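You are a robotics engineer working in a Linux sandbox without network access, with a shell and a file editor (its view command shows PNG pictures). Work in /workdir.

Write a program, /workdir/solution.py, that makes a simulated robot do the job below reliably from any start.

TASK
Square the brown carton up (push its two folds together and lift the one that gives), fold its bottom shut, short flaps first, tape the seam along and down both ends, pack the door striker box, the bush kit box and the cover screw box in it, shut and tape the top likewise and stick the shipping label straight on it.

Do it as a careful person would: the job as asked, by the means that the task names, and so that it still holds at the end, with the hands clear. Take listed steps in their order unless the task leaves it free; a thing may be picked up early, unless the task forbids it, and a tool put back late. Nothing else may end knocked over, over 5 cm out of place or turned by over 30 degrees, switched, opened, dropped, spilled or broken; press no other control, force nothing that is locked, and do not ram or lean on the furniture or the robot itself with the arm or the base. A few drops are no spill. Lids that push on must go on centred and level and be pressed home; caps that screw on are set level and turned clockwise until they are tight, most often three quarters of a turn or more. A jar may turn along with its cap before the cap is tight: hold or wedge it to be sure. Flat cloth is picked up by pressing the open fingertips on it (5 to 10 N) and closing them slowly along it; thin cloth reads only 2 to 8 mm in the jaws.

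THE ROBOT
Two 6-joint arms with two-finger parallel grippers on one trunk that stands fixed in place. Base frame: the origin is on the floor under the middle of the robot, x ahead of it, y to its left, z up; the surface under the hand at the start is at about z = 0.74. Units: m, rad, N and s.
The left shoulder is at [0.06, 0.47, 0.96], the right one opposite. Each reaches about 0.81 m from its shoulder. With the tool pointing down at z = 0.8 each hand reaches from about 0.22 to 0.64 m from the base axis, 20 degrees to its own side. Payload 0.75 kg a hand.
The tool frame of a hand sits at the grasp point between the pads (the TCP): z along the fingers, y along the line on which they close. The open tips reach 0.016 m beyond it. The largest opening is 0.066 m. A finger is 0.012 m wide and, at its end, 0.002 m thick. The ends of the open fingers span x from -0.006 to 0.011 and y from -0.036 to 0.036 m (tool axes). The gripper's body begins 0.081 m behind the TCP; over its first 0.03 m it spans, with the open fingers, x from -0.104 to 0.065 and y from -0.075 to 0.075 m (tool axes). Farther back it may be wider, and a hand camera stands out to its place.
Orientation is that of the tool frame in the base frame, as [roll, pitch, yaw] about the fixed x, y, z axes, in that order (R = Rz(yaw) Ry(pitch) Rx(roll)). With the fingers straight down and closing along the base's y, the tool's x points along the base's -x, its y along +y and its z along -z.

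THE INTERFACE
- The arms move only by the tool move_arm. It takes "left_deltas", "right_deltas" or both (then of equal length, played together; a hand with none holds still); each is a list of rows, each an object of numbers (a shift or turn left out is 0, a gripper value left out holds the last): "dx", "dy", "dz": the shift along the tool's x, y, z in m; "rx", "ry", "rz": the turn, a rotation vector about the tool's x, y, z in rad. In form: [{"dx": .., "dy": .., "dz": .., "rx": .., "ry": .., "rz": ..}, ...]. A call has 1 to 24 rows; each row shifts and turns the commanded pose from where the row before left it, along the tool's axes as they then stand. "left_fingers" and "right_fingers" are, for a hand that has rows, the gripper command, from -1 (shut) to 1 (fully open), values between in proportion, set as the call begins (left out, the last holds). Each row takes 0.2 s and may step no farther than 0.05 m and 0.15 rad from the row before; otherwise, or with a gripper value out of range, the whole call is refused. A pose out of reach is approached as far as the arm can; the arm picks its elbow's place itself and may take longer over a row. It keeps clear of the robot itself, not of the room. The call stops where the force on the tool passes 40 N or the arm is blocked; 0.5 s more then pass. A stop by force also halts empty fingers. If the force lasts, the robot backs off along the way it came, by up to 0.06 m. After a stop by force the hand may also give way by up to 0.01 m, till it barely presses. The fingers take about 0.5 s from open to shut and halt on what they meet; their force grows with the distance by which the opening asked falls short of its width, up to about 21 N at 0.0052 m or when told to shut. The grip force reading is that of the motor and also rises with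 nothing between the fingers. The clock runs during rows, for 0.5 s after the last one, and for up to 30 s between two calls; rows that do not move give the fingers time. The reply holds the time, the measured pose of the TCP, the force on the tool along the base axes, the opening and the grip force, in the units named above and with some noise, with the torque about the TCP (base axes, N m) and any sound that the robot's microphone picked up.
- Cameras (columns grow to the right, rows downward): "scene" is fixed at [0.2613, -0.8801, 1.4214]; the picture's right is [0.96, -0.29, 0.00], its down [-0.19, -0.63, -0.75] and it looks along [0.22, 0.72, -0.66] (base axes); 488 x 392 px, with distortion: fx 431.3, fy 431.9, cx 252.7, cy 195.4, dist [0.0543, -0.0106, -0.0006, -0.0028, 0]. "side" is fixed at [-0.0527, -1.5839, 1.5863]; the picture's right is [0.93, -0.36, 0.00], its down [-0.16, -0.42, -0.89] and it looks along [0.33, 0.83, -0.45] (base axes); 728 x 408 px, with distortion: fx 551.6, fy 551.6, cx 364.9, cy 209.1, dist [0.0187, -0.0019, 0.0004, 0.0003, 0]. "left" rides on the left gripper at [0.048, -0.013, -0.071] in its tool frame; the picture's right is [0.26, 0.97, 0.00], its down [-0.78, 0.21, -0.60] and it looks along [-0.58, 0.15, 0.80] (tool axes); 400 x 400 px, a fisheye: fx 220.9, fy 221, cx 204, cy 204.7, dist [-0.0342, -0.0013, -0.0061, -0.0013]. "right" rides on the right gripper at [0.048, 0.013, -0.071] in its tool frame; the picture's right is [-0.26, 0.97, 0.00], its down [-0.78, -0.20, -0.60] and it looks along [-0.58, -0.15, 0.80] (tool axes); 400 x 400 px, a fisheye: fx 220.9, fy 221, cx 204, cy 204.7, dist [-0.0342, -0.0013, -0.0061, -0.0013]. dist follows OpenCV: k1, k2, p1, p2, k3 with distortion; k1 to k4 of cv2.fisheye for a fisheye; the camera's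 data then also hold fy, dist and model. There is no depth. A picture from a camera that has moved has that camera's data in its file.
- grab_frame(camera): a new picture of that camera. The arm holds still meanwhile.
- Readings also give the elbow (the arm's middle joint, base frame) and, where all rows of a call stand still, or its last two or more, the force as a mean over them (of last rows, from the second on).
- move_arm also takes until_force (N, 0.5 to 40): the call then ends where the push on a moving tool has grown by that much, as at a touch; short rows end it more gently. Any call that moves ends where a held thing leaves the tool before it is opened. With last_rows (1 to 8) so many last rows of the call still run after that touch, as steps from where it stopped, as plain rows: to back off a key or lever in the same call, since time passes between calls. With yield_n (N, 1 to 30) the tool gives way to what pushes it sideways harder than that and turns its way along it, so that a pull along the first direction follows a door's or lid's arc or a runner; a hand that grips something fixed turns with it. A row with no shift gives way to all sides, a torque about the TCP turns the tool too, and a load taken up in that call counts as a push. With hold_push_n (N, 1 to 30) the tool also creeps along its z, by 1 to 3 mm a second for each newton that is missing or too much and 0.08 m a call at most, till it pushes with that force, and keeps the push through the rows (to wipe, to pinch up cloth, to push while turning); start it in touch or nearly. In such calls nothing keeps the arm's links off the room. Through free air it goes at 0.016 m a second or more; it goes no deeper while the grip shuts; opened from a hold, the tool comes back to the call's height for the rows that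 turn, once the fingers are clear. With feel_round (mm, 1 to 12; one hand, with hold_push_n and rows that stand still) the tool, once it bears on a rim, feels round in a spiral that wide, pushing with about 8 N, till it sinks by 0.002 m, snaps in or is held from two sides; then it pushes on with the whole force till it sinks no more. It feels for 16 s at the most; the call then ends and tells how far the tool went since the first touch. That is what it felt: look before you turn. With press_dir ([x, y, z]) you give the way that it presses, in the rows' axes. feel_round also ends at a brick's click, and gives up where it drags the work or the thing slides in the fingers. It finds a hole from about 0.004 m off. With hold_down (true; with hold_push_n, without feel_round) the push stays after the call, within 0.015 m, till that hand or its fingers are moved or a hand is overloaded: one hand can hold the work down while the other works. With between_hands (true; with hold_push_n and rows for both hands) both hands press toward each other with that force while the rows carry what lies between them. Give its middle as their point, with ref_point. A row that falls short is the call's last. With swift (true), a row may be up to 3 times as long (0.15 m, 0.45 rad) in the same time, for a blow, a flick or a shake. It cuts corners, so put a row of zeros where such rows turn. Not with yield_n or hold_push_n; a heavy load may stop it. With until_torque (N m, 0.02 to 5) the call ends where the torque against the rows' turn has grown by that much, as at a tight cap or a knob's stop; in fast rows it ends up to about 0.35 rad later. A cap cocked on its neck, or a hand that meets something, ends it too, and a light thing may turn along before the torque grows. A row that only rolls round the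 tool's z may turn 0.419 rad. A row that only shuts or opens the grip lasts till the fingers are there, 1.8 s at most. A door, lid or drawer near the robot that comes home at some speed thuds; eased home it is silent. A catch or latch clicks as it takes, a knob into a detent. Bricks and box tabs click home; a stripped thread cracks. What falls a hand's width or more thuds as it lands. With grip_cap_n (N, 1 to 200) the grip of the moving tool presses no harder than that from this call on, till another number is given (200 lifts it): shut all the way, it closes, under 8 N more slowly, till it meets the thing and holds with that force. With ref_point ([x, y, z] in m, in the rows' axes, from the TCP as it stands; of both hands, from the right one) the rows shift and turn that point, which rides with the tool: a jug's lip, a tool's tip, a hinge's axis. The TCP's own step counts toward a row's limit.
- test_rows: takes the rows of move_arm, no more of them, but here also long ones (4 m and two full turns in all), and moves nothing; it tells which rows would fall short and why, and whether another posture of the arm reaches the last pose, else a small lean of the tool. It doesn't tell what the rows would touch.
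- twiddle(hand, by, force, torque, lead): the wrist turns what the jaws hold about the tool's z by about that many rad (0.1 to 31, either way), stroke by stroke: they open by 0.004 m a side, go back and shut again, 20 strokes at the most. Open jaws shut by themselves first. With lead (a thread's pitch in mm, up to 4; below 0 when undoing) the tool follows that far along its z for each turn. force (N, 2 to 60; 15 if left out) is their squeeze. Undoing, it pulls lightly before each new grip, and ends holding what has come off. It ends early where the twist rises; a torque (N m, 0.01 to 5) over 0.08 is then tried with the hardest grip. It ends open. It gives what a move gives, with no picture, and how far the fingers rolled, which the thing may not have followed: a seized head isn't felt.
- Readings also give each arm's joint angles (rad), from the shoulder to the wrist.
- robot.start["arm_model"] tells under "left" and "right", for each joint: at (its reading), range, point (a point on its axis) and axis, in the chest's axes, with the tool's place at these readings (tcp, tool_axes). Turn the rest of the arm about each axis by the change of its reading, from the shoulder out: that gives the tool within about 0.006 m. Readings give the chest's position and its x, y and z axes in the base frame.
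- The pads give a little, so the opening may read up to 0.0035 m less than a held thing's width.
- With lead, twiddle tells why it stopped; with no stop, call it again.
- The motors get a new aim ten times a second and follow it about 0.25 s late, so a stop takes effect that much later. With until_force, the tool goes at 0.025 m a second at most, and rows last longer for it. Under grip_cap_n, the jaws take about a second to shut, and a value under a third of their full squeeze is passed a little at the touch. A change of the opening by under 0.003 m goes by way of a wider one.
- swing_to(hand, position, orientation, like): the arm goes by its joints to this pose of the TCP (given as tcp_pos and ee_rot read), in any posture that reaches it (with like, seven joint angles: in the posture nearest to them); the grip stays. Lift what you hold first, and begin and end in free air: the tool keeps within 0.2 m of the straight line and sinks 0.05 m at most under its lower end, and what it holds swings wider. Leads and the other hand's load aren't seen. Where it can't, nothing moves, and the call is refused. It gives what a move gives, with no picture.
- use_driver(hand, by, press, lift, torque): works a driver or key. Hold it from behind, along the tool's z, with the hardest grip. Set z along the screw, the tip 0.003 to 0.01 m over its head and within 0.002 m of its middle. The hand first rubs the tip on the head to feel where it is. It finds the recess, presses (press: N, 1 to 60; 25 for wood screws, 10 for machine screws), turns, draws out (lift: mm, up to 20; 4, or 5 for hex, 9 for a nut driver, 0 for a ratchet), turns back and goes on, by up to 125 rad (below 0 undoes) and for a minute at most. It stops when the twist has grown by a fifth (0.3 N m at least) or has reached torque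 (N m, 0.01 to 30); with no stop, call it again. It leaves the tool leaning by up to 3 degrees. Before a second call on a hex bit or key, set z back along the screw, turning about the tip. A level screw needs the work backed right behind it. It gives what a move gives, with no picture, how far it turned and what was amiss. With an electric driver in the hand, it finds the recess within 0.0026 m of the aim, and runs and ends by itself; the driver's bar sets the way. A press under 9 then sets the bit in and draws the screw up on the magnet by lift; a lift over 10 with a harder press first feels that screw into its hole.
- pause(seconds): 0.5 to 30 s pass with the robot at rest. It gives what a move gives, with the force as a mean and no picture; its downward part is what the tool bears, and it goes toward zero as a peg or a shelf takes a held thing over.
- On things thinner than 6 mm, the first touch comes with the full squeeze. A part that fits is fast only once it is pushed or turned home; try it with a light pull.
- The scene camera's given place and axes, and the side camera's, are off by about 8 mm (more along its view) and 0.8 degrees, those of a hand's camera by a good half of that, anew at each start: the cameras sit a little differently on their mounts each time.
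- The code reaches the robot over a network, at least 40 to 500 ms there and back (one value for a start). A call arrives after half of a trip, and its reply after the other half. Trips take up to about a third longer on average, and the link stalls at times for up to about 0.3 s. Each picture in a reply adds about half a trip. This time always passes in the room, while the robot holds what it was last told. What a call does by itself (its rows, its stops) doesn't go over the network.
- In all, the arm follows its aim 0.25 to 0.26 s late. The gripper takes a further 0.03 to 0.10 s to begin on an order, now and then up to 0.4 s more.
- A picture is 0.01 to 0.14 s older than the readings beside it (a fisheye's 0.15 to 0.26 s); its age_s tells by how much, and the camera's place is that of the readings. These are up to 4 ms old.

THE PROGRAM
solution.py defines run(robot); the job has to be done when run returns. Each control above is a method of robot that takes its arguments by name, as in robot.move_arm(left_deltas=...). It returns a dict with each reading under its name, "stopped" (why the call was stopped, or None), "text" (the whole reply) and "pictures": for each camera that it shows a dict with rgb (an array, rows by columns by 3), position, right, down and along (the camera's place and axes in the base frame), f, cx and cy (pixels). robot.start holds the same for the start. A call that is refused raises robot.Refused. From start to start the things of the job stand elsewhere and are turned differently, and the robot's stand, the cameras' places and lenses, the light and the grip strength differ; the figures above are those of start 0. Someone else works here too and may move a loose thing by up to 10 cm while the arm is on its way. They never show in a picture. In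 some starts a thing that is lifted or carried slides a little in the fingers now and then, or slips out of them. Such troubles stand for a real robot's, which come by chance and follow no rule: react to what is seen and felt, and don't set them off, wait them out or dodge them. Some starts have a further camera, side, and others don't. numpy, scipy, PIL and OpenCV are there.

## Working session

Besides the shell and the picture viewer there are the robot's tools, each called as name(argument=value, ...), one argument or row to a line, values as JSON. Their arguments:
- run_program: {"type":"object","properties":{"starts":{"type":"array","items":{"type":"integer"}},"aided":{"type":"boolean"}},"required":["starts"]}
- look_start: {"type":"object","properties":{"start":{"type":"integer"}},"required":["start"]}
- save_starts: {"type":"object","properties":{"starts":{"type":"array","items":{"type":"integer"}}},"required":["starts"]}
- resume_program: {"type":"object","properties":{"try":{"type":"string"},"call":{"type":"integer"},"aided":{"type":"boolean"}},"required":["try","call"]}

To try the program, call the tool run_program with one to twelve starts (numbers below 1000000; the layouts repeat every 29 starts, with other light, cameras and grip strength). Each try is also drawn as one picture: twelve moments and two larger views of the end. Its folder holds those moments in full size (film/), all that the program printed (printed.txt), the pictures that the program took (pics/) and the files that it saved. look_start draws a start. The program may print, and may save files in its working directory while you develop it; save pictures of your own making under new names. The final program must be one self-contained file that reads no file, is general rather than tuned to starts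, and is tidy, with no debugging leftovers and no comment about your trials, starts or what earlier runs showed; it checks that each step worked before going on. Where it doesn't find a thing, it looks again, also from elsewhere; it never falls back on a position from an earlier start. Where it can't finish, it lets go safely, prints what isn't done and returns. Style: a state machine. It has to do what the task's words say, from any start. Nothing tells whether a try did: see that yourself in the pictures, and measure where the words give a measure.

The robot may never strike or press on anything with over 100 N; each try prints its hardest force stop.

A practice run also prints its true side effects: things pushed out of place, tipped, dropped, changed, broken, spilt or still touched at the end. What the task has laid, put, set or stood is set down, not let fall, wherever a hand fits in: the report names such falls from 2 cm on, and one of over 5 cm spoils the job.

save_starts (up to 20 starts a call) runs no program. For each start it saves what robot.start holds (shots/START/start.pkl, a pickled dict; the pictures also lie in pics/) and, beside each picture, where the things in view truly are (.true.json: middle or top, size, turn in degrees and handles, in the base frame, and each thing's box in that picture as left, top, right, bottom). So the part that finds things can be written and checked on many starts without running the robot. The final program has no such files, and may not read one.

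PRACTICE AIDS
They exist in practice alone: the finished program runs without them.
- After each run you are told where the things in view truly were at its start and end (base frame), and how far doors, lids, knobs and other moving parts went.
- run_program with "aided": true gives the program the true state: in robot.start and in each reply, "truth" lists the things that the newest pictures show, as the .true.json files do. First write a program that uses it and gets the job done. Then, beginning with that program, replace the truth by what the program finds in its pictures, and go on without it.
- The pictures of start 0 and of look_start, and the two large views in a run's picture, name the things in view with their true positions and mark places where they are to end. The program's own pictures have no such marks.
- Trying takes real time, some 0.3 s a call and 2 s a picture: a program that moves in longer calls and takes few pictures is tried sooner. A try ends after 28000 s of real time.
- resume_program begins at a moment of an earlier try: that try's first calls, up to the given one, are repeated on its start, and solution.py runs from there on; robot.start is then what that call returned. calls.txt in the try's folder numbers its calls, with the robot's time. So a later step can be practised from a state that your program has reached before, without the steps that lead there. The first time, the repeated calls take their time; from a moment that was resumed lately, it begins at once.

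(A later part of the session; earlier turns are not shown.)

```bash
cd /workdir; wc -l src/*.py
```

```text
   237 src/a_kin.py
   127 src/b_move.py
    34 src/base0.py
    49 src/bot0.py
    72 src/c_cam.py
    35 src/cam0.py
    12 src/crop.py
   183 src/d_room.py
    79 src/e_shapes.py
   263 src/f_see.py
    32 src/fitcal.py
   174 src/g_look.py
   152 src/h_poses.py
   559 src/i_job.py
    52 src/kin.py
    58 src/lab.py
    87 src/lib0.py
    15 src/mont.py
    24 src/plotlay.py
    63 src/pnp.py
    11 src/why.py
    85 src/wrap.py
  2403 total
```

```bash
cd /workdir; cat src/i_job.py
```

```text
# ---------------------------------------------------------------- the job

SLOTS = dict(zip(BOXES, (-0.063, 0.062, 0.0)))


class Job(Lookout):
    """The state machine. Each state checks its own result and returns the next state, or raises Trouble."""

    def __init__(self, robot):
        super().__init__(robot)
        self.both = self.left, self.right
        self.packed, self.setbacks = [], Counter()
        self.packing_place = self.gun_home = self.gun_grip = self.tipping_place = None

    @property
    def top(self):
        return self.places[CARTON] + Z * (self.middle + UPRIGHT)

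    def each(self, path, *args):
        return {hand: path(hand, *args) for hand in self.both}

    def cost(self, paths, touching=(), gap=OPEN):
        return sum(self.entry(hand, poses, touching, gap)[1] for hand, poses in paths.items())

    @contextmanager
    def supposing(self, changes):
        """Lets a plan be made for a room in which some things stand elsewhere."""
        room, self.room = self.room, Room({**self.room, **changes})
        try:
            yield
        finally:
            self.room = room

    # ------------------------------------------------------------ getting ready

    def survey(self):
        self.choose_rest(View(self.robot.start['pictures']['scene']))
        self.room['unseen'] = [Block(on_bench(0.6, 0, 0), (0.72, 3, 0.08)), Block(on_bench(0.85, -0.2, 0), (0.4, 0.8, 0.24))]
        self.grip({hand: OPEN for hand in self.both})
        self.search(FLAT_CARTON, spot_flat)
        self.learn_arms()
        views = [self.picture(camera) for camera in self.fixed]
        for camera, view in zip(self.fixed, views):
            view.pose = self.mounts[camera] = mounting(view, self.places[FLAT_CARTON])
        for name in ('leaflet', GUN, 'label', *BOXES):
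            self.search(name, self.spotter(name), views)
        self.margin = 0.025
        for name in (GUN, 'label', *BOXES):
            self.sight(name)
        del self.room['unseen']
        self.packing_place = self.choose_packing_place()
        return self.make_room

    def choose_packing_place(self):
        def cost(place):
            if self.room.space(bulk(CARTON, place)[0]) < 0.02:
                return np.inf
            total = self.cost(self.each(turning_over, STATION, place, self.turning_height(place)))
            for name, y in SLOTS.items():
                down = slot(place, self.sizes[name], packing_grips(self.sizes[name])[0], y)
                total += self.cost({self.left: [down + Z * 0.2, down]}) + 100 * max(0, self.left.stretch(down + Z * 0.2) - 0.95)
            return total + 30 * place.apart(STATION)[0] + 3 * place.apart(STATION)[1]

        with self.supposing({name: [] for name in (FLAT_CARTON, *BOXES)}):
            return min((on_bench(x, y, h) for x in (0.34, 0.37) for y in (-0.06, -0.03, 0) for h in turns(-30, 1, 15)), key=cost)

    def turning_height(self, place):
        swept = Block(place @ Pose(X * 0.03), (0.24, 0.26, 0.1))
        return 0.165 if self.room.space(swept, but=[CARTON, FLAT_CARTON]) > 0 else 0.23

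    def squaring(self, hand, place):
        ready = lying_hold(hand, place, 2, out=0.012)
        return [ready + Z * 0.06, ready, *(lying_hold(hand, place, a) for a in (2, 30, 72)), *standing_up(hand, place, STANDING)]

    def choose_squaring_place(self):
        """The place nearest to the flat carton's own where it can be squared up."""
        now = self.places[FLAT_CARTON]
        options = [on_bench(x, y, yaw) for x in (0.38, 0.41, 0.44) for y in np.arange(-0.22, -0.02, 0.015) for yaw in turns(-100, -79, 10)]
        options.sort(key=lambda place: place.apart(now)[0] + 0.1 * place.apart(now)[1] + 0.25 * abs(place.yaw + np.pi / 2))
        options = [(place, 0.03) for place in options]
        if abs(now.yaw + np.pi / 2) < 16 * DEG and 0.345 < now.p[0] < 0.47:
            options.insert(0, (now, 0.008))
        with self.supposing({name: [] for name in (FLAT_CARTON, *BOXES)}):
            for place, space in options:
                if self.room.space(bulk(FLAT_CARTON, place)[0]) > space \
                        and self.cost(self.each(self.squaring, place), ['bench'], 0) < 16:
                    return now if (np.array(place.apart(now)) < (0.016, 6 * DEG)).all() else place
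        raise Trouble('there is no room to square the carton up')

    def sliding_way(self, start, goal):
        """Places by which the flat carton slides to a goal past the things that stay."""
        centre = Pose(X * HALF_WIDE)
        far, turn = (start @ centre).apart(goal @ centre)
        way, count = [start], int(max(far / 0.02, turn / (8 * DEG))) + 1
        for left in range(count, 1, -1):
            wish = (way[-1] @ centre).toward(goal @ centre, 1 / left) @ centre.inv
            way.append(max((wish + vec(x, y, 0) for x, y in product((-0.02, -0.01, 0, 0.01, 0.02), repeat=2)),
                           key=lambda place: 5 * min(self.room.space(bulk(FLAT_CARTON, place)[0], [FLAT_CARTON, *BOXES]), 0.015)
                           + 5 * min((place @ centre).p[0], 0.36) - place.apart(wish)[0]))
        return way + [goal]

    def make_room(self):
        """Takes the boxes out of the way of the carton and the hands, then slides the flat carton into place."""
        start, goal = self.places[FLAT_CARTON], self.choose_squaring_place()
        way = self.sliding_way(start, goal)
        zone = [bulk(FLAT_CARTON, place)[0].footprint() for place in way] + [Block(STATION, (0.2, 0.33, 0.1)).footprint()]
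        zone += [Block(STATION.toward(self.packing_place, s), (0.2, 0.29, 0.1)).footprint() for s in (0.5, 1)]
        zone += [self.shape(hand, hand.solve(lying_hold(hand, goal, a, out=0.012)), 0) for hand in self.both for a in (2, 72)]
        zone = np.vstack(zone)
        strays = [name for name in BOXES if self.room[name][0].distance(zone) < 0.008 or not self.packable(name, self.places[name])]
        if strays:
            self.park(strays, zone)
        elif goal is not start:
            self.slide(way[:9] if len(way) > 11 else way)
        else:
            return self.square_up
        return self.make_room

    def best_grip(self, hand, name, place, grips):
        """The grip that suits a box at a place best: (cost, grip)."""
        def cost(grip):
            path = [place @ grip + Z * 0.06, place @ grip]
            return self.cost({hand: path}, ['bench', name], self.jaws(name)) + 60 * max(0, hand.stretch(path[0]) - 0.95) \
                + 10 * abs(grip.R[0, 1]) + 40 * abs(grip(TIP)[0]) + 2 * grip.R[2, 2]

        return min(((cost(grip), grip) for grip in grips(self.sizes[name])), key=lambda option: option[0])

    def jaws(self, name):
        return min(OPEN, self.sizes[name][1] + 0.022)

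    def packable(self, name, place):
        with self.supposing({FLAT_CARTON: [], name: [], CARTON: [Block(self.packing_place, (0.18, 0.25, 0.18))]}):
            return self.best_grip(self.left, name, place, packing_grips)[0] < 2.5

    def parking_place(self, name, grip, zone):
        options = [on_bench(x, y, yaw) for x in np.arange(0.3, 0.59, 0.02) for y in np.arange(0.1, 0.36, 0.02) for yaw in turns(-90, 1, 45)]

        def space(place):
            block = Block(place, self.sizes[name] + (0, 0.02, 0))
            ground = block.footprint()
            return min(block.distance(zone), self.room.space(block, [name]), ground[:, 0].min() - 0.235, 0.42 - ground[:, 1].max())

        spaces = [(space(place), place) for place in options]
        for room, place in sorted(spaces, key=lambda s: s[1].apart(self.places[name])[0] - 10 * min(s[0], 0.04)):
            if room > 0.015 and self.packable(name, place) and self.setting_down(self.left, grip, place)[0] < 5:
                return place
        raise Trouble(f'there is no room to put the {name} aside')

    def passing_place(self, name):
        """A free place that both hands reach, on the bench or on the flat carton."""
        for y, x in product(np.arange(0, -0.21, -0.02), (0.36, 0.32, 0.4, 0.44)):
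            place = on_bench(x, y, -20 * DEG)
            block = Block(place, self.sizes[name])
            if self.room.space(block, [name]) > 0.025:
                return place
            if (np.abs(self.places[FLAT_CARTON].inv(place.p) - X * HALF_WIDE) < (0.155, 0.095, 1)).all():
                return place + Z * 0.011
        raise Trouble(f'there is no room to pass the {name} over')

    def setting_down(self, hand, grip, place):
        """The handier way round to set a box down: (cost, place)."""
        with self.supposing({FLAT_CARTON: []}):
            return min(((self.cost({hand: [p @ grip + Z * 0.07, p @ grip]}, ['bench']), p)
                        for p in (place, place @ Pose(R=rz(np.pi)))), key=lambda option: option[0])

    def park(self, names, zone):
        """Puts the handiest of some boxes aside. One that only the right hand reaches is passed over first."""
        for hand in self.both:
            cost, grip, name = min(((*self.best_grip(hand, name, self.places[name], fetching_grips), name) for name in names),
                                   key=lambda option: option[0])
            if cost < np.inf:
                break
        with self.supposing({name: []}):
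            goal = self.parking_place(name, grip, zone) if hand is self.left else self.passing_place(name)
        grip = self.pick(hand, name, lambda size: [grip])
        goal = self.setting_down(hand, grip, goal)[1]
        self.enter({hand: [goal @ grip + Z * 0.07, goal @ grip]}, ['bench', FLAT_CARTON])
        self.go({hand: [goal @ grip + Z * 0.015, (goal @ grip).pushing(-2 * Z)]}, 0.08)
        self.release(hand, self.jaws(name))
        self.note(name, goal)
        self.go({hand: goal @ grip + Z * 0.06})

    def pick(self, hand, name, grips):
        """Takes a box after a last look from close by, and returns the hand's pose in the box's frame."""
        for _ in range(5):
            place = self.places[name]
            cost, grip = self.best_grip(hand, name, place, grips)
            if cost == np.inf:
                raise Trouble(f'the {name} cannot be gripped where it is')
            self.enter({hand: [place @ grip + Z * 0.06, place @ grip]}, ['bench', name], {hand: OPEN})
            if not self.measure(name, [self.picture(hand.side)]):
                self.sight(name)
            elif (np.array(self.places[name].apart(place)) < (0.008, 0.1)).all():
                break
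        else:
            raise Trouble(f'the {name} does not keep its place')
        place, size = self.places[name], self.sizes[name]
        self.go({hand: place @ grip + Z * 0.03}, grips={hand: self.jaws(name)})
        self.settle(hand)
        self.go({hand: place @ grip}, 0.06)
        self.grip({hand: 0})
        if abs(hand.gap - size[1] + 0.001) > 0.005:
            raise Trouble(f'the fingers missed the {name}')
        grip = put(TIP, grip(TIP), rz(np.arctan(grip.R[0, 1] / grip.R[1, 1])) @ grip.R)
        ends = [vec(s * (size[0] - size[1]) / 2, 0, size[2] / 2) for s in (-1, 1)]
        hand.carry(balls(grip.inv, rod(*ends, size[1] * 0.55, 3)), (0.15, grip.inv(0, 0, 0)))
        self.room[name] = []
        self.go({hand: hand.aim + Z * 0.06})
        return grip

    def release(self, hand, gap):
        hand.push = np.zeros(3)
        hand.carry()
        self.grip({hand: gap})

    def slide(self, way):
        """Slides the flat carton over the bench under two pressing hands."""
        middle = vec(HALF_WIDE, 0, 0.01)
        spot = min((vec(u, v, 0) for u in (-0.15, -0.1, 0, 0.1, 0.15) for v in (-0.09, -0.03, 0.03, 0.09) if np.hypot(u, v) > 0.1),
                   key=lambda s: max(0.68, *(norm(place(middle + s) - self.left.shoulder) for place in way)) + 0.1 * abs(s[1]))

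        def path(hand, dip):
            points = np.array([place(middle + spot * (1 if hand is self.left else -0.7)) for place in way])
            poses = [put(TIP + X * 0.011, p, aim(np.arctan2(*(p - hand.shoulder)[1::-1]) / DEG, dip)) for p in points]
            pulls = [unit(d + 1e-9) * 3 for d in np.diff(points, axis=0)]
            pressed = [pose.pushing(pull - 9 * Z) for pose, pull in zip(poses, [0, *pulls])]
            return [poses[0] + Z * 0.05, poses[0] + Z * 0.005, *pressed, poses[-1].pushing(-4 * Z), poses[-1] + Z * 0.05]

        touching = ['bench', FLAT_CARTON]
        paths = {hand: min((path(hand, dip) for dip in (70, 60, 50, 40, 30)),
                           key=lambda p: self.cost({hand: p}, touching, 0.02) + 100 * max(0.93, *map(hand.stretch, p)))
                 for hand in self.both}
        self.enter(paths, touching, {hand: 0.02 for hand in self.both})
        self.go({hand: p[1:] for hand, p in paths.items()}, 0.07)
        self.note(FLAT_CARTON, way[-1])
        self.grip({hand: OPEN for hand in self.both})
        self.sight(FLAT_CARTON)

    # ------------------------------------------------------------ squaring up

    def held_opening(self):
        """How far the carton is open, in degrees, from the distance between the fingers in its two folds."""
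        half = norm(self.left.at(TIP) - self.right.at(TIP)) / 2 - 0.0015
        return np.arccos(np.clip((half ** 2 - HALF_LONG ** 2 - HALF_WIDE ** 2) / (2 * HALF_LONG * HALF_WIDE), -1, 1)) / DEG

    def push_folds(self, place, offset):
        """Pushes the two folds together and lifts the one that gives; False if the carton stays flat.
        It gives only where the fingers bear level with the creases, so they first feel for the bench."""
        def holds(*args, **more):
            return {hand: lying_hold(hand, place, *args, **more) + Z * lift[hand] for hand in self.both}

        lift = {hand: BENCH + 0.001 - lying_hold(hand, place, 2)(TIP)[2] for hand in self.both}
        self.go({hand: [pose + Z * 0.006, pose.pushing(-5 * Z)] for hand, pose in holds(2, out=0.012).items()}, 0.06)
        lift = {hand: hand.at(TIP)[2] - BENCH - 0.002 for hand in self.both}
        lift[self.right] += offset
        level = holds(2)[self.right](TIP)[2]
        for _ in range(4):
            self.go(holds(2, out=0.008), 0.05)
            self.go(holds(2, 3), 0.03)
            miss = self.right.at(TIP)[2] - level
            if abs(miss) < 0.0007:
                break
            lift[self.right] -= 0.8 * miss
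        self.go({hand: [holds(2, force)[hand] for force in (8, 14, 19)] for hand in self.both})
        for opening, force in SQUARING:
            self.go(holds(opening, force), 0.05)
            if opening == 30 and self.held_opening() < 22:
                self.go({hand: [holds(2, 12)[hand], holds(2, 3)[hand], holds(2, out=0.012)[hand]] for hand in self.both}, 0.05)
                return False
        return True

    def square_up(self):
        place = self.places[FLAT_CARTON]
        with self.supposing({FLAT_CARTON: []}):
            self.enter(self.each(self.squaring, place), ['bench'], {hand: 0 for hand in self.both})
        if not self.measure(FLAT_CARTON, [self.picture(camera) for camera in (LEFT, RIGHT, 'scene')]):
            self.sight(FLAT_CARTON)
        if self.places[FLAT_CARTON].apart(place)[0] > 0.008:
            return self.make_room
        place = self.places[FLAT_CARTON]
        if not self.push_folds(place, (0.0005, 0.002, -0.001, 0.0012, -0.002)[self.setbacks['square_up'] % 5]):
            raise Trouble('the carton stays flat')
        self.note(FLAT_CARTON, None)
        self.go(self.each(standing_up, place, STANDING), 0.08)
        self.middle = BOTTOM_UP
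        self.note(CARTON, STANDING)
        return self.break_creases

    def break_creases(self):
        """Bends the walls on past square, so far that they spring back to it."""
        asked = 90
        while self.held_opening() < 124 and asked < 155:
            asked += min(15, 128 - self.held_opening())
            self.go(self.each(standing_hold, STANDING, asked, 3), 0.04)
        self.wait(3)
        self.go({hand: [standing_hold(hand, STANDING, a) for a in (120, 105, 90)] + [standing_hold(hand, STANDING, 90, out=0.035)]
                 for hand in self.both}, 0.04)
        self.go({hand: hand.aim + Z * 0.04 for hand in self.both}, grips={hand: OPEN for hand in self.both})
        self.opening = np.pi / 2
        return self.set_at_station

    def set_at_station(self):
        for _ in range(3):
            place = self.sight_carton((0, 0, 0, 0))
            if (np.array(place.apart(STATION)) < (0.012, 4 * DEG)).all():
                return self.fold_short_flaps
            self.clamp_along(self.each(shifting, place, STATION, self.middle, 10 if self.packed else 6), STATION)
        raise Trouble('the carton does not come to stand where it can be taped')

    def clamp_along(self, paths, end):
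        with self.supposing({CARTON: []}):
            goals = self.entries(paths)
        self.grip({hand: OPEN for hand in self.both})
        self.travel(goals)
        self.go({hand: path[1] for hand, path in paths.items()})
        self.settle(*self.both)
        self.go({hand: path[2:] for hand, path in paths.items()}, 0.055)
        self.note(CARTON, end)

    # ------------------------------------------------------------ folding shut

    def fold_short_flaps(self):
        """Both at once, and far down, so that they stay nearly level."""
        top = self.top
        paths = {hand: [short_flap(hand, top, 0, 0.035)] + [short_flap(hand, top, a) for a in (*range(0, 121, 15), 133)]
                 for hand in self.both}
        self.grip({hand: 0 for hand in self.both})
        with self.supposing({CARTON: []}):
            goals = self.entries(paths)
        self.travel(goals)
        self.go({hand: path[1:] for hand, path in paths.items()}, 0.07)
        self.wait(10)
        self.snap()  # DEV
        self.go({hand: path[-2:4:-1] + [path[5] + Z * 0.07 - top.R @ Y * hand.sign * 0.08] for hand, path in paths.items()}, 0.08)
        self.grip({hand: OPEN for hand in self.both})
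        self.sight_carton((0, 82, 0, 82))
        return self.fold_long_flaps

    def fold_long_flaps(self):
        top, left, right = self.top, self.left, self.right
        self.grip({left: 0.04, right: OPEN})
        with self.supposing({CARTON: []}):
            goals = self.entries({right: [wedge(top, 0.12), wedge(top, 0)], left: pinching(left, top)})
        self.travel(goals)
        self.go({left: pinching(left, top)[1:3], right: [wedge(top, 0.06), wedge(top, 0.025)]}, 0.1)
        self.settle(left, right)
        self.take_flap(left)
        self.snap()  # DEV
        self.go({right: wedge(top, -0.018)}, 0.05)
        self.go({left: [pinch(left, top, a).pushing(-3 * Z) for a in (15, 30, 45, 55)]}, 0.08)
        self.snap()  # DEV
        self.go({right: wedge(top, 0.12)}, 0.1, {right: 0.04})
        self.go({left: [pinch(left, top, a).pushing(-3 * Z) for a in (70, 80)]}, 0.08)
        with self.supposing({CARTON: []}):
            goals = self.entries({right: pinching(right, top)})
        self.travel(goals)
        self.go({right: pinching(right, top)[1:3]}, 0.1)
        self.settle(right)
        self.take_flap(right)
        angles = (15, 30, 45, 60, 70, 80)
        self.go({right: [pinch(right, top, a).pushing(-Z) for a in angles],
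                 left: [pinch(left, top, 80).pushing(-3 * Z * (1 - a / 80)) for a in angles]}, 0.08)
        self.wait(4)
        self.snap()  # DEV
        self.go({left: [pinch(left, top, a) for a in (68, 55)]}, 0.1)
        self.grip({left: 0.02})
        self.go({left: [pinch(left, top, 48, 0.05), pinch(left, top, 48, 0.06) + Z * 0.05]}, 0.1)
        self.flaps = vec(45, 85, 80, 85) * DEG
        self.note(CARTON, self.places[CARTON])
        self.enter({left: [seam_hold(top, 35, 0.03) + Z * 0.03, seam_hold(top, 90), side_hold(top)]}, [CARTON], {left: OPEN})
        self.go({left: seam_hold(top, 35, 0.03)})
        self.go({left: [seam_hold(top, a, 0, force) for a, force in ((45, 0), (60, 3), (75, 5), (80, 5))]}, 0.05)
        self.snap()  # DEV
        self.grip({right: 0.008})
        self.go({right: pinch(right, top, 78, 0.06)}, 0.1)
        self.go({left: seam_hold(top, 90, 0, 15), right: pinch(right, top, 78, 0.1) + Z * 0.05}, 0.06)
        self.flaps = np.full(4, np.pi / 2)
        self.sight_carton((85, 90, 85, 90))
        return self.take_gun

    def take_flap(self, hand):
        self.grip({hand: 0})

    # ------------------------------------------------------------ taping

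    def roller(self, y, z, tilt, push=(0, 0, 0)):
        return (gun_on_seam(self.top, y, z, tilt) @ self.gun_grip).pushing(self.top.R @ push)

    def roller_at(self):
        return self.top.inv(self.right.at(self.right.bears_at))

    @contextmanager
    def level_wrist(self):
        """Keeps the right forearm from rolling while the wrist passes through straight."""
        self.right.stride[3] = 0.01
        try:
            yield
        finally:
            self.right.stride[3] = self.right.stride[0]

    def choose_tipping_place(self):
        """Where the lying gun can be rolled onto its roll by bending the wrist alone."""
        def cost(option):
            heading, far, lying = option
            with self.level_wrist():
                effort = self.cost({self.right: [tipped(lying, a) @ GUN_GRIP for a in range(0, 91, 15)]}, ['bench', GUN], 0.02)
            space = self.room.distance(balls(lying, GUN_BALLS), ['bench', GUN])
            return effort + abs(heading + 15) / 10 + 30 * abs(far - 0.53) + 500 * max(0, 0.015 - space)

        foot = vec(*self.right.foot(self.right.shoulder)[:2], BENCH + GUN_HEIGHT + GUN_GRIP.p[2])
        return min(((heading, far, put(GUN_GRIP.p, foot + rz(heading * DEG) @ X * far, rz((heading + 92) * DEG)))
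                    for heading in (-25, -15, -5) for far in (0.47, 0.5, 0.53)), key=cost)[2]

    def take_gun(self):
        right = self.right
        self.grip({right: OPEN})
        for _ in range(5):
            place = self.places[GUN]
            grasp = (place + Z * GUN_HEIGHT) @ GUN_GRIP
            self.travel({right: self.gun_posture(grasp + Z * 0.09)})
            if not self.measure(GUN, [self.picture(RIGHT)]):
                self.sight(GUN)
            elif self.places[GUN].apart(place)[0] < 0.01:
                break
        else:
            raise Trouble('the tape gun does not keep its place')
        self.gun_home = self.places[GUN] + Z * GUN_HEIGHT
        self.tipping_place = lying = self.choose_tipping_place()
        grasp = self.gun_home @ GUN_GRIP
        self.go({right: [grasp + Z * 0.06, grasp]}, 0.08, {right: 0.05})
        self.settle(right)
        self.grip({right: 0})
        if abs(right.gap - 0.02) > 0.005:
            raise Trouble('the fingers missed the tape gun')
        self.gun_grip = GUN_GRIP + (self.gun_home.inv(right.at.p) - GUN_GRIP.p) * (1, 0, 1)
        self.room[GUN] = []
        self.bear_gun(False)
        self.go({right: lying @ self.gun_grip}, 0.08)
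        with self.level_wrist():
            self.go({right: [tipped(lying, a) @ self.gun_grip for a in range(10, 91, 10)]}, 0.08)
        self.bear_gun(True)
        self.go({right: right.aim + Z * 0.03}, 0.06)
        return self.tape_seam

    def gun_posture(self, pose):
        for turn in turns(0, 41, 4):
            for q in self.right.solutions(Pose(pose.p, rz(turn) @ pose.R)):
                if q[4] > 0 and q[5] > 0:
                    return q
        raise Trouble('the tape gun is out of reach')

    def bear_gun(self, lifted):
        inward = self.gun_grip.inv
        load = (0.65, inward(0.01, 0, 0)) if lifted else (0.2, np.zeros(3))
        self.right.carry(balls(inward, GUN_BALLS), load, inward(ROLLER if lifted else HUB))

    def tape_seam(self):
        """One strip: up the near end, along the seam and down the far end. The edges are rounded without pressure."""
        left, right, roller, wall = self.left, self.right, self.roller, OUTER_LONG + 0.0115
        self.go({right: [roller(y, -0.04, 45) for y in (-0.19, -0.15, -wall)]}, 0.07)
        self.heard = ''
        for force in (4, 6, 8, 10, 12, 14):
            self.go({right: roller(-wall, -0.04, 45, (0, force, 0))}, 0.04)
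            if 'rip' in self.heard:
                break
        else:
            raise Trouble('the tape does not take on the carton')
        self.go({right: roller(-wall, 0, 45, (0, force, 3))}, 0.03)
        self.go({right: roller(-wall, 0.022, 35)}, 0.07)
        for y in (-0.101, -0.094, -0.087):
            self.go({right: [roller(-0.11, 0.024, 12), roller(y, 0.02, 12), roller(y, 0.012, 12, (0, 2, -10))]}, 0.04)
            print('   land', self.roller_at().round(4))  # DEV
            if self.roller_at()[1] > -OUTER_LONG + 0.002:
                break
        self.go({right: roller(0, 0.012, 12, (0, 2, -10))}, 0.04)
        print('   mid', self.roller_at().round(4))  # DEV
        self.go({left: left.aim.pushing((0, 0, 0)) + Z * 0.02}, 0.05)
        self.go({left: side_hold(self.top) + Z * 0.02}, 0.1, {left: 0.003})
        self.go({left: side_hold(self.top).pushing(-14 * Z)}, 0.05)
        self.go({right: roller(0.103, 0.012, 0, (0, 1, -10))}, 0.04)
        print('   end', self.roller_at().round(4))  # DEV
        self.go({right: [roller(0.103, 0.014, -5), roller(0.108, 0.016, FAR_WALL_TILT)]}, 0.06)
        self.go({right: [roller(wall + 0.003, z, FAR_WALL_TILT) for z in (0.012, -0.01)]}, 0.03)
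        self.settle(right)
        print('   round', self.roller_at().round(4))  # DEV
        for z, force in ((-0.01, 6), (-0.012, 10), (-0.03, 10), (-0.048, 10)):
            self.go({right: roller(wall, z, FAR_WALL_TILT, (0, -force, 0))}, 0.03)
            print('   far', self.roller_at().round(4))  # DEV
        self.snap()  # DEV
        early = 'snap' in self.heard  # DEV
        for y, tilt, force in ((wall, -38, 5), (wall + 0.005, -33, 8), (0.15, -35, 0), (0.18, -35, 0), (0.22, -35, 0)):
            if 'snap' not in self.heard:
                self.go({right: roller(y, -0.046, tilt, (0, -force, 0))}, 0.05)
        self.go({right: [roller(0.15, -0.04, -35), roller(0.15, 0.04, -15), roller(-0.2, 0.04, 45)]}, 0.1)
        self.go({left: left.aim.pushing((0, 0, 0)) + Z * 0.05}, 0.06)
        print('early', early, self.heard)  # DEV
        return self.put_gun_back

    def put_gun_back(self):
        right, lying, grip = self.right, self.tipping_place, self.gun_grip
        self.go({right: [tipped(lying, 90) @ grip + Z * 0.03, tipped(lying, 90) @ grip]}, 0.08)
        self.bear_gun(False)
        with self.level_wrist():
            self.go({right: [tipped(lying, a) @ grip for a in range(80, -1, -10)]}, 0.08)
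        self.go({right: self.gun_home @ grip}, 0.08)
        self.release(right, 0.05)
        self.note(GUN, self.gun_home - Z * GUN_HEIGHT)
        self.go({right: right.aim + Z * 0.09}, grips={right: OPEN})
        self.grip({self.left: OPEN})
        self.sight_carton((90, 90, 90, 90))
        return self.take_label if self.packed else self.turn_over

    # ------------------------------------------------------------ packing

    def turn_over(self):
        end = self.packing_place
        self.clamp_along(self.each(turning_over, self.places[CARTON], end, self.turning_height(end)), end)
        self.middle, self.opening = UPRIGHT, np.pi - self.opening
        return self.pack

    def pack(self):
        left, name = self.left, next(name for name in BOXES if name not in self.packed)
        carton = self.sight_carton((0, 0, 0, 0))
        self.travel({self.right: self.rest[self.right]})
        grip = self.pick(left, name, packing_grips)
        down = slot(carton, self.sizes[name], grip, SLOTS[name])
        with self.supposing({CARTON: []}):
            goals = self.entries({left: [down + Z * 0.2, down]}, ['bench'])
        self.travel(goals)
        self.settle(left)
        self.go({left: down + Z * 0.04}, 0.08)
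        self.move({left: down}, 0.03)
        self.snap('left', 'scene')  # DEV
        self.release(left, min(OPEN, self.sizes[name][1] + 0.012))
        self.packed.append(name)
        self.go({left: [down + Z * 0.03, down + Z * 0.2]}, 0.08)
        return self.set_at_station if len(self.packed) == len(BOXES) else self.pack

    def take_label(self):
        return None

    # ------------------------------------------------------------ the machine

    def let_go(self):
        pass

    def run(self):
        state = self.survey
        while state:
            state = self.step(state)

    def step(self, state):
        return state()


def run(robot):
    Job(robot).run()
```

resume_program(
  try="073_start18",
  call=363,
  aided=true,
)

```text
start 18: the program ran to its end; ended at 1016 s after 101 calls; force stops 0; side effects: none; picture: runs/074_start18/film.png
truly, at the start (base frame, m): brown carton middle [0.393, -0.068, 0.742], turned -86.0 degrees; door striker box middle [0.352, 0.178, 0.761], turned -72.0 degrees; brown carton inside top [0.348, -0.072, 0.818], turned -86.0 degrees; bush kit box middle [0.536, 0.183, 0.758], turned 117.0 degrees; cover screw box middle [0.32, 0.33, 0.755], turned -131.0 degrees; shipping label middle [0.656, 0.194, 0.815], turned -73.0 degrees; brown carton front bottom flap middle [0.304, -0.075, 0.742], turned to 0.0 degrees (shut 90.0, open 0.0); brown carton left bottom flap middle [0.305, -0.04, 0.748], turned to 0.0 degrees (shut 90.0, open 0.0); brown carton left wall middle [0.39, -0.033, 0.748], turned to 2.0 degrees (shut 90.0, open 0.0); brown carton back bottom flap middle [0.315, -0.224, 0.751], turned to 0.0 degrees (shut 90.0, open 0.0); brown carton back wall middle [0.404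, -0.218, 0.751], turned to 178.0 degrees (shut 90.0, open 0.0); brown carton right bottom flap middle [0.321, -0.259, 0.744], turned to -0.0 degrees (shut 90.0, open 0.0); brown carton right wall middle [0.406, -0.253, 0.744], turned to 2.0 degrees (shut 90.0, open 0.0); brown carton left top flap middle [0.475, -0.027, 0.748], turned to 0.0 degrees (shut 90.0, open 0.0); brown carton front top flap middle [0.481, -0.062, 0.742], turned to 0.0 degrees (shut 90.0, open 0.0); brown carton back top flap middle [0.492, -0.211, 0.751], turned to 0.0 degrees (shut 90.0, open 0.0)
truly, at the end (base frame, m): brown carton middle [0.447, -0.052, 0.792], turned -61.0 degrees; shipping label middle [0.656, 0.194, 0.815], turned -73.0 degrees; brown carton right top flap middle [0.415, -0.156, 0.839], turned to 89.8 degrees (shut 90.0, open 0.0); brown carton left top flap middle [0.347, -0.026, 0.839], turned to 89.8 degrees (shut 90.0, open 0.0); brown carton right wall middle [0.435, -0.189, 0.792], turned to 87.8 degrees (shut 90.0, open 0.0); brown carton front top flap middle [0.414, -0.07, 0.843], turned to 90.1 degrees (shut 90.0, open 0.0); brown carton back top flap middle [0.349, -0.112, 0.843], turned to 89.7 degrees (shut 90.0, open 0.0); brown carton left wall middle [0.327, 0.007, 0.792], turned to 87.8 degrees (shut 90.0, open 0.0); brown carton back wall middle [0.315, -0.131, 0.792], turned to 92.2 degrees (shut 90.0, open 0.0); red tape gun middle [0.49, -0.421, 0.769], turned 13.0 degrees; label feeder middle [0.687, 0.203, 0.777], turned -73.0 degrees; leaflet middle [0.811, -0.12, 0.873], turned -91.0 degrees
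truly, parts that move: brown carton front bottom flap turns from 90 (shut) to 0 (open) degrees: 0 at the start, 0 to 90.2 on the way, 90 at the end; brown carton left bottom flap turns from 90 (shut) to 0 (open) degrees: 0 at the start, 0 to 90 on the way, 89.7 at the end; brown carton left wall turns from 90 (shut) to 0 (open) degrees: 2 at the start, 2 to 87.8 on the way, 87.8 at the end; brown carton back bottom flap turns from 90 (shut) to 0 (open) degrees: 0 at the start, 0 to 90.3 on the way, 90 at the end; brown carton back wall turns from 90 (shut) to 0 (open) degrees: 178 at the start, 92.2 to 178 on the way, 92.2 at the end; brown carton right bottom flap turns from 90 (shut) to 0 (open) degrees: -0 at the start, -0 to 90 on the way, 89.7 at the end; brown carton right wall turns from 90 (shut) to 0 (open) degrees: 2 at the start, 2 to 87.8 on the way, 87.8 at the end; brown carton left top flap turns from 90 (shut) to 0 (open) degrees: 0 at the start, 0 to 125.3 on the way, 89.8 at the end
```

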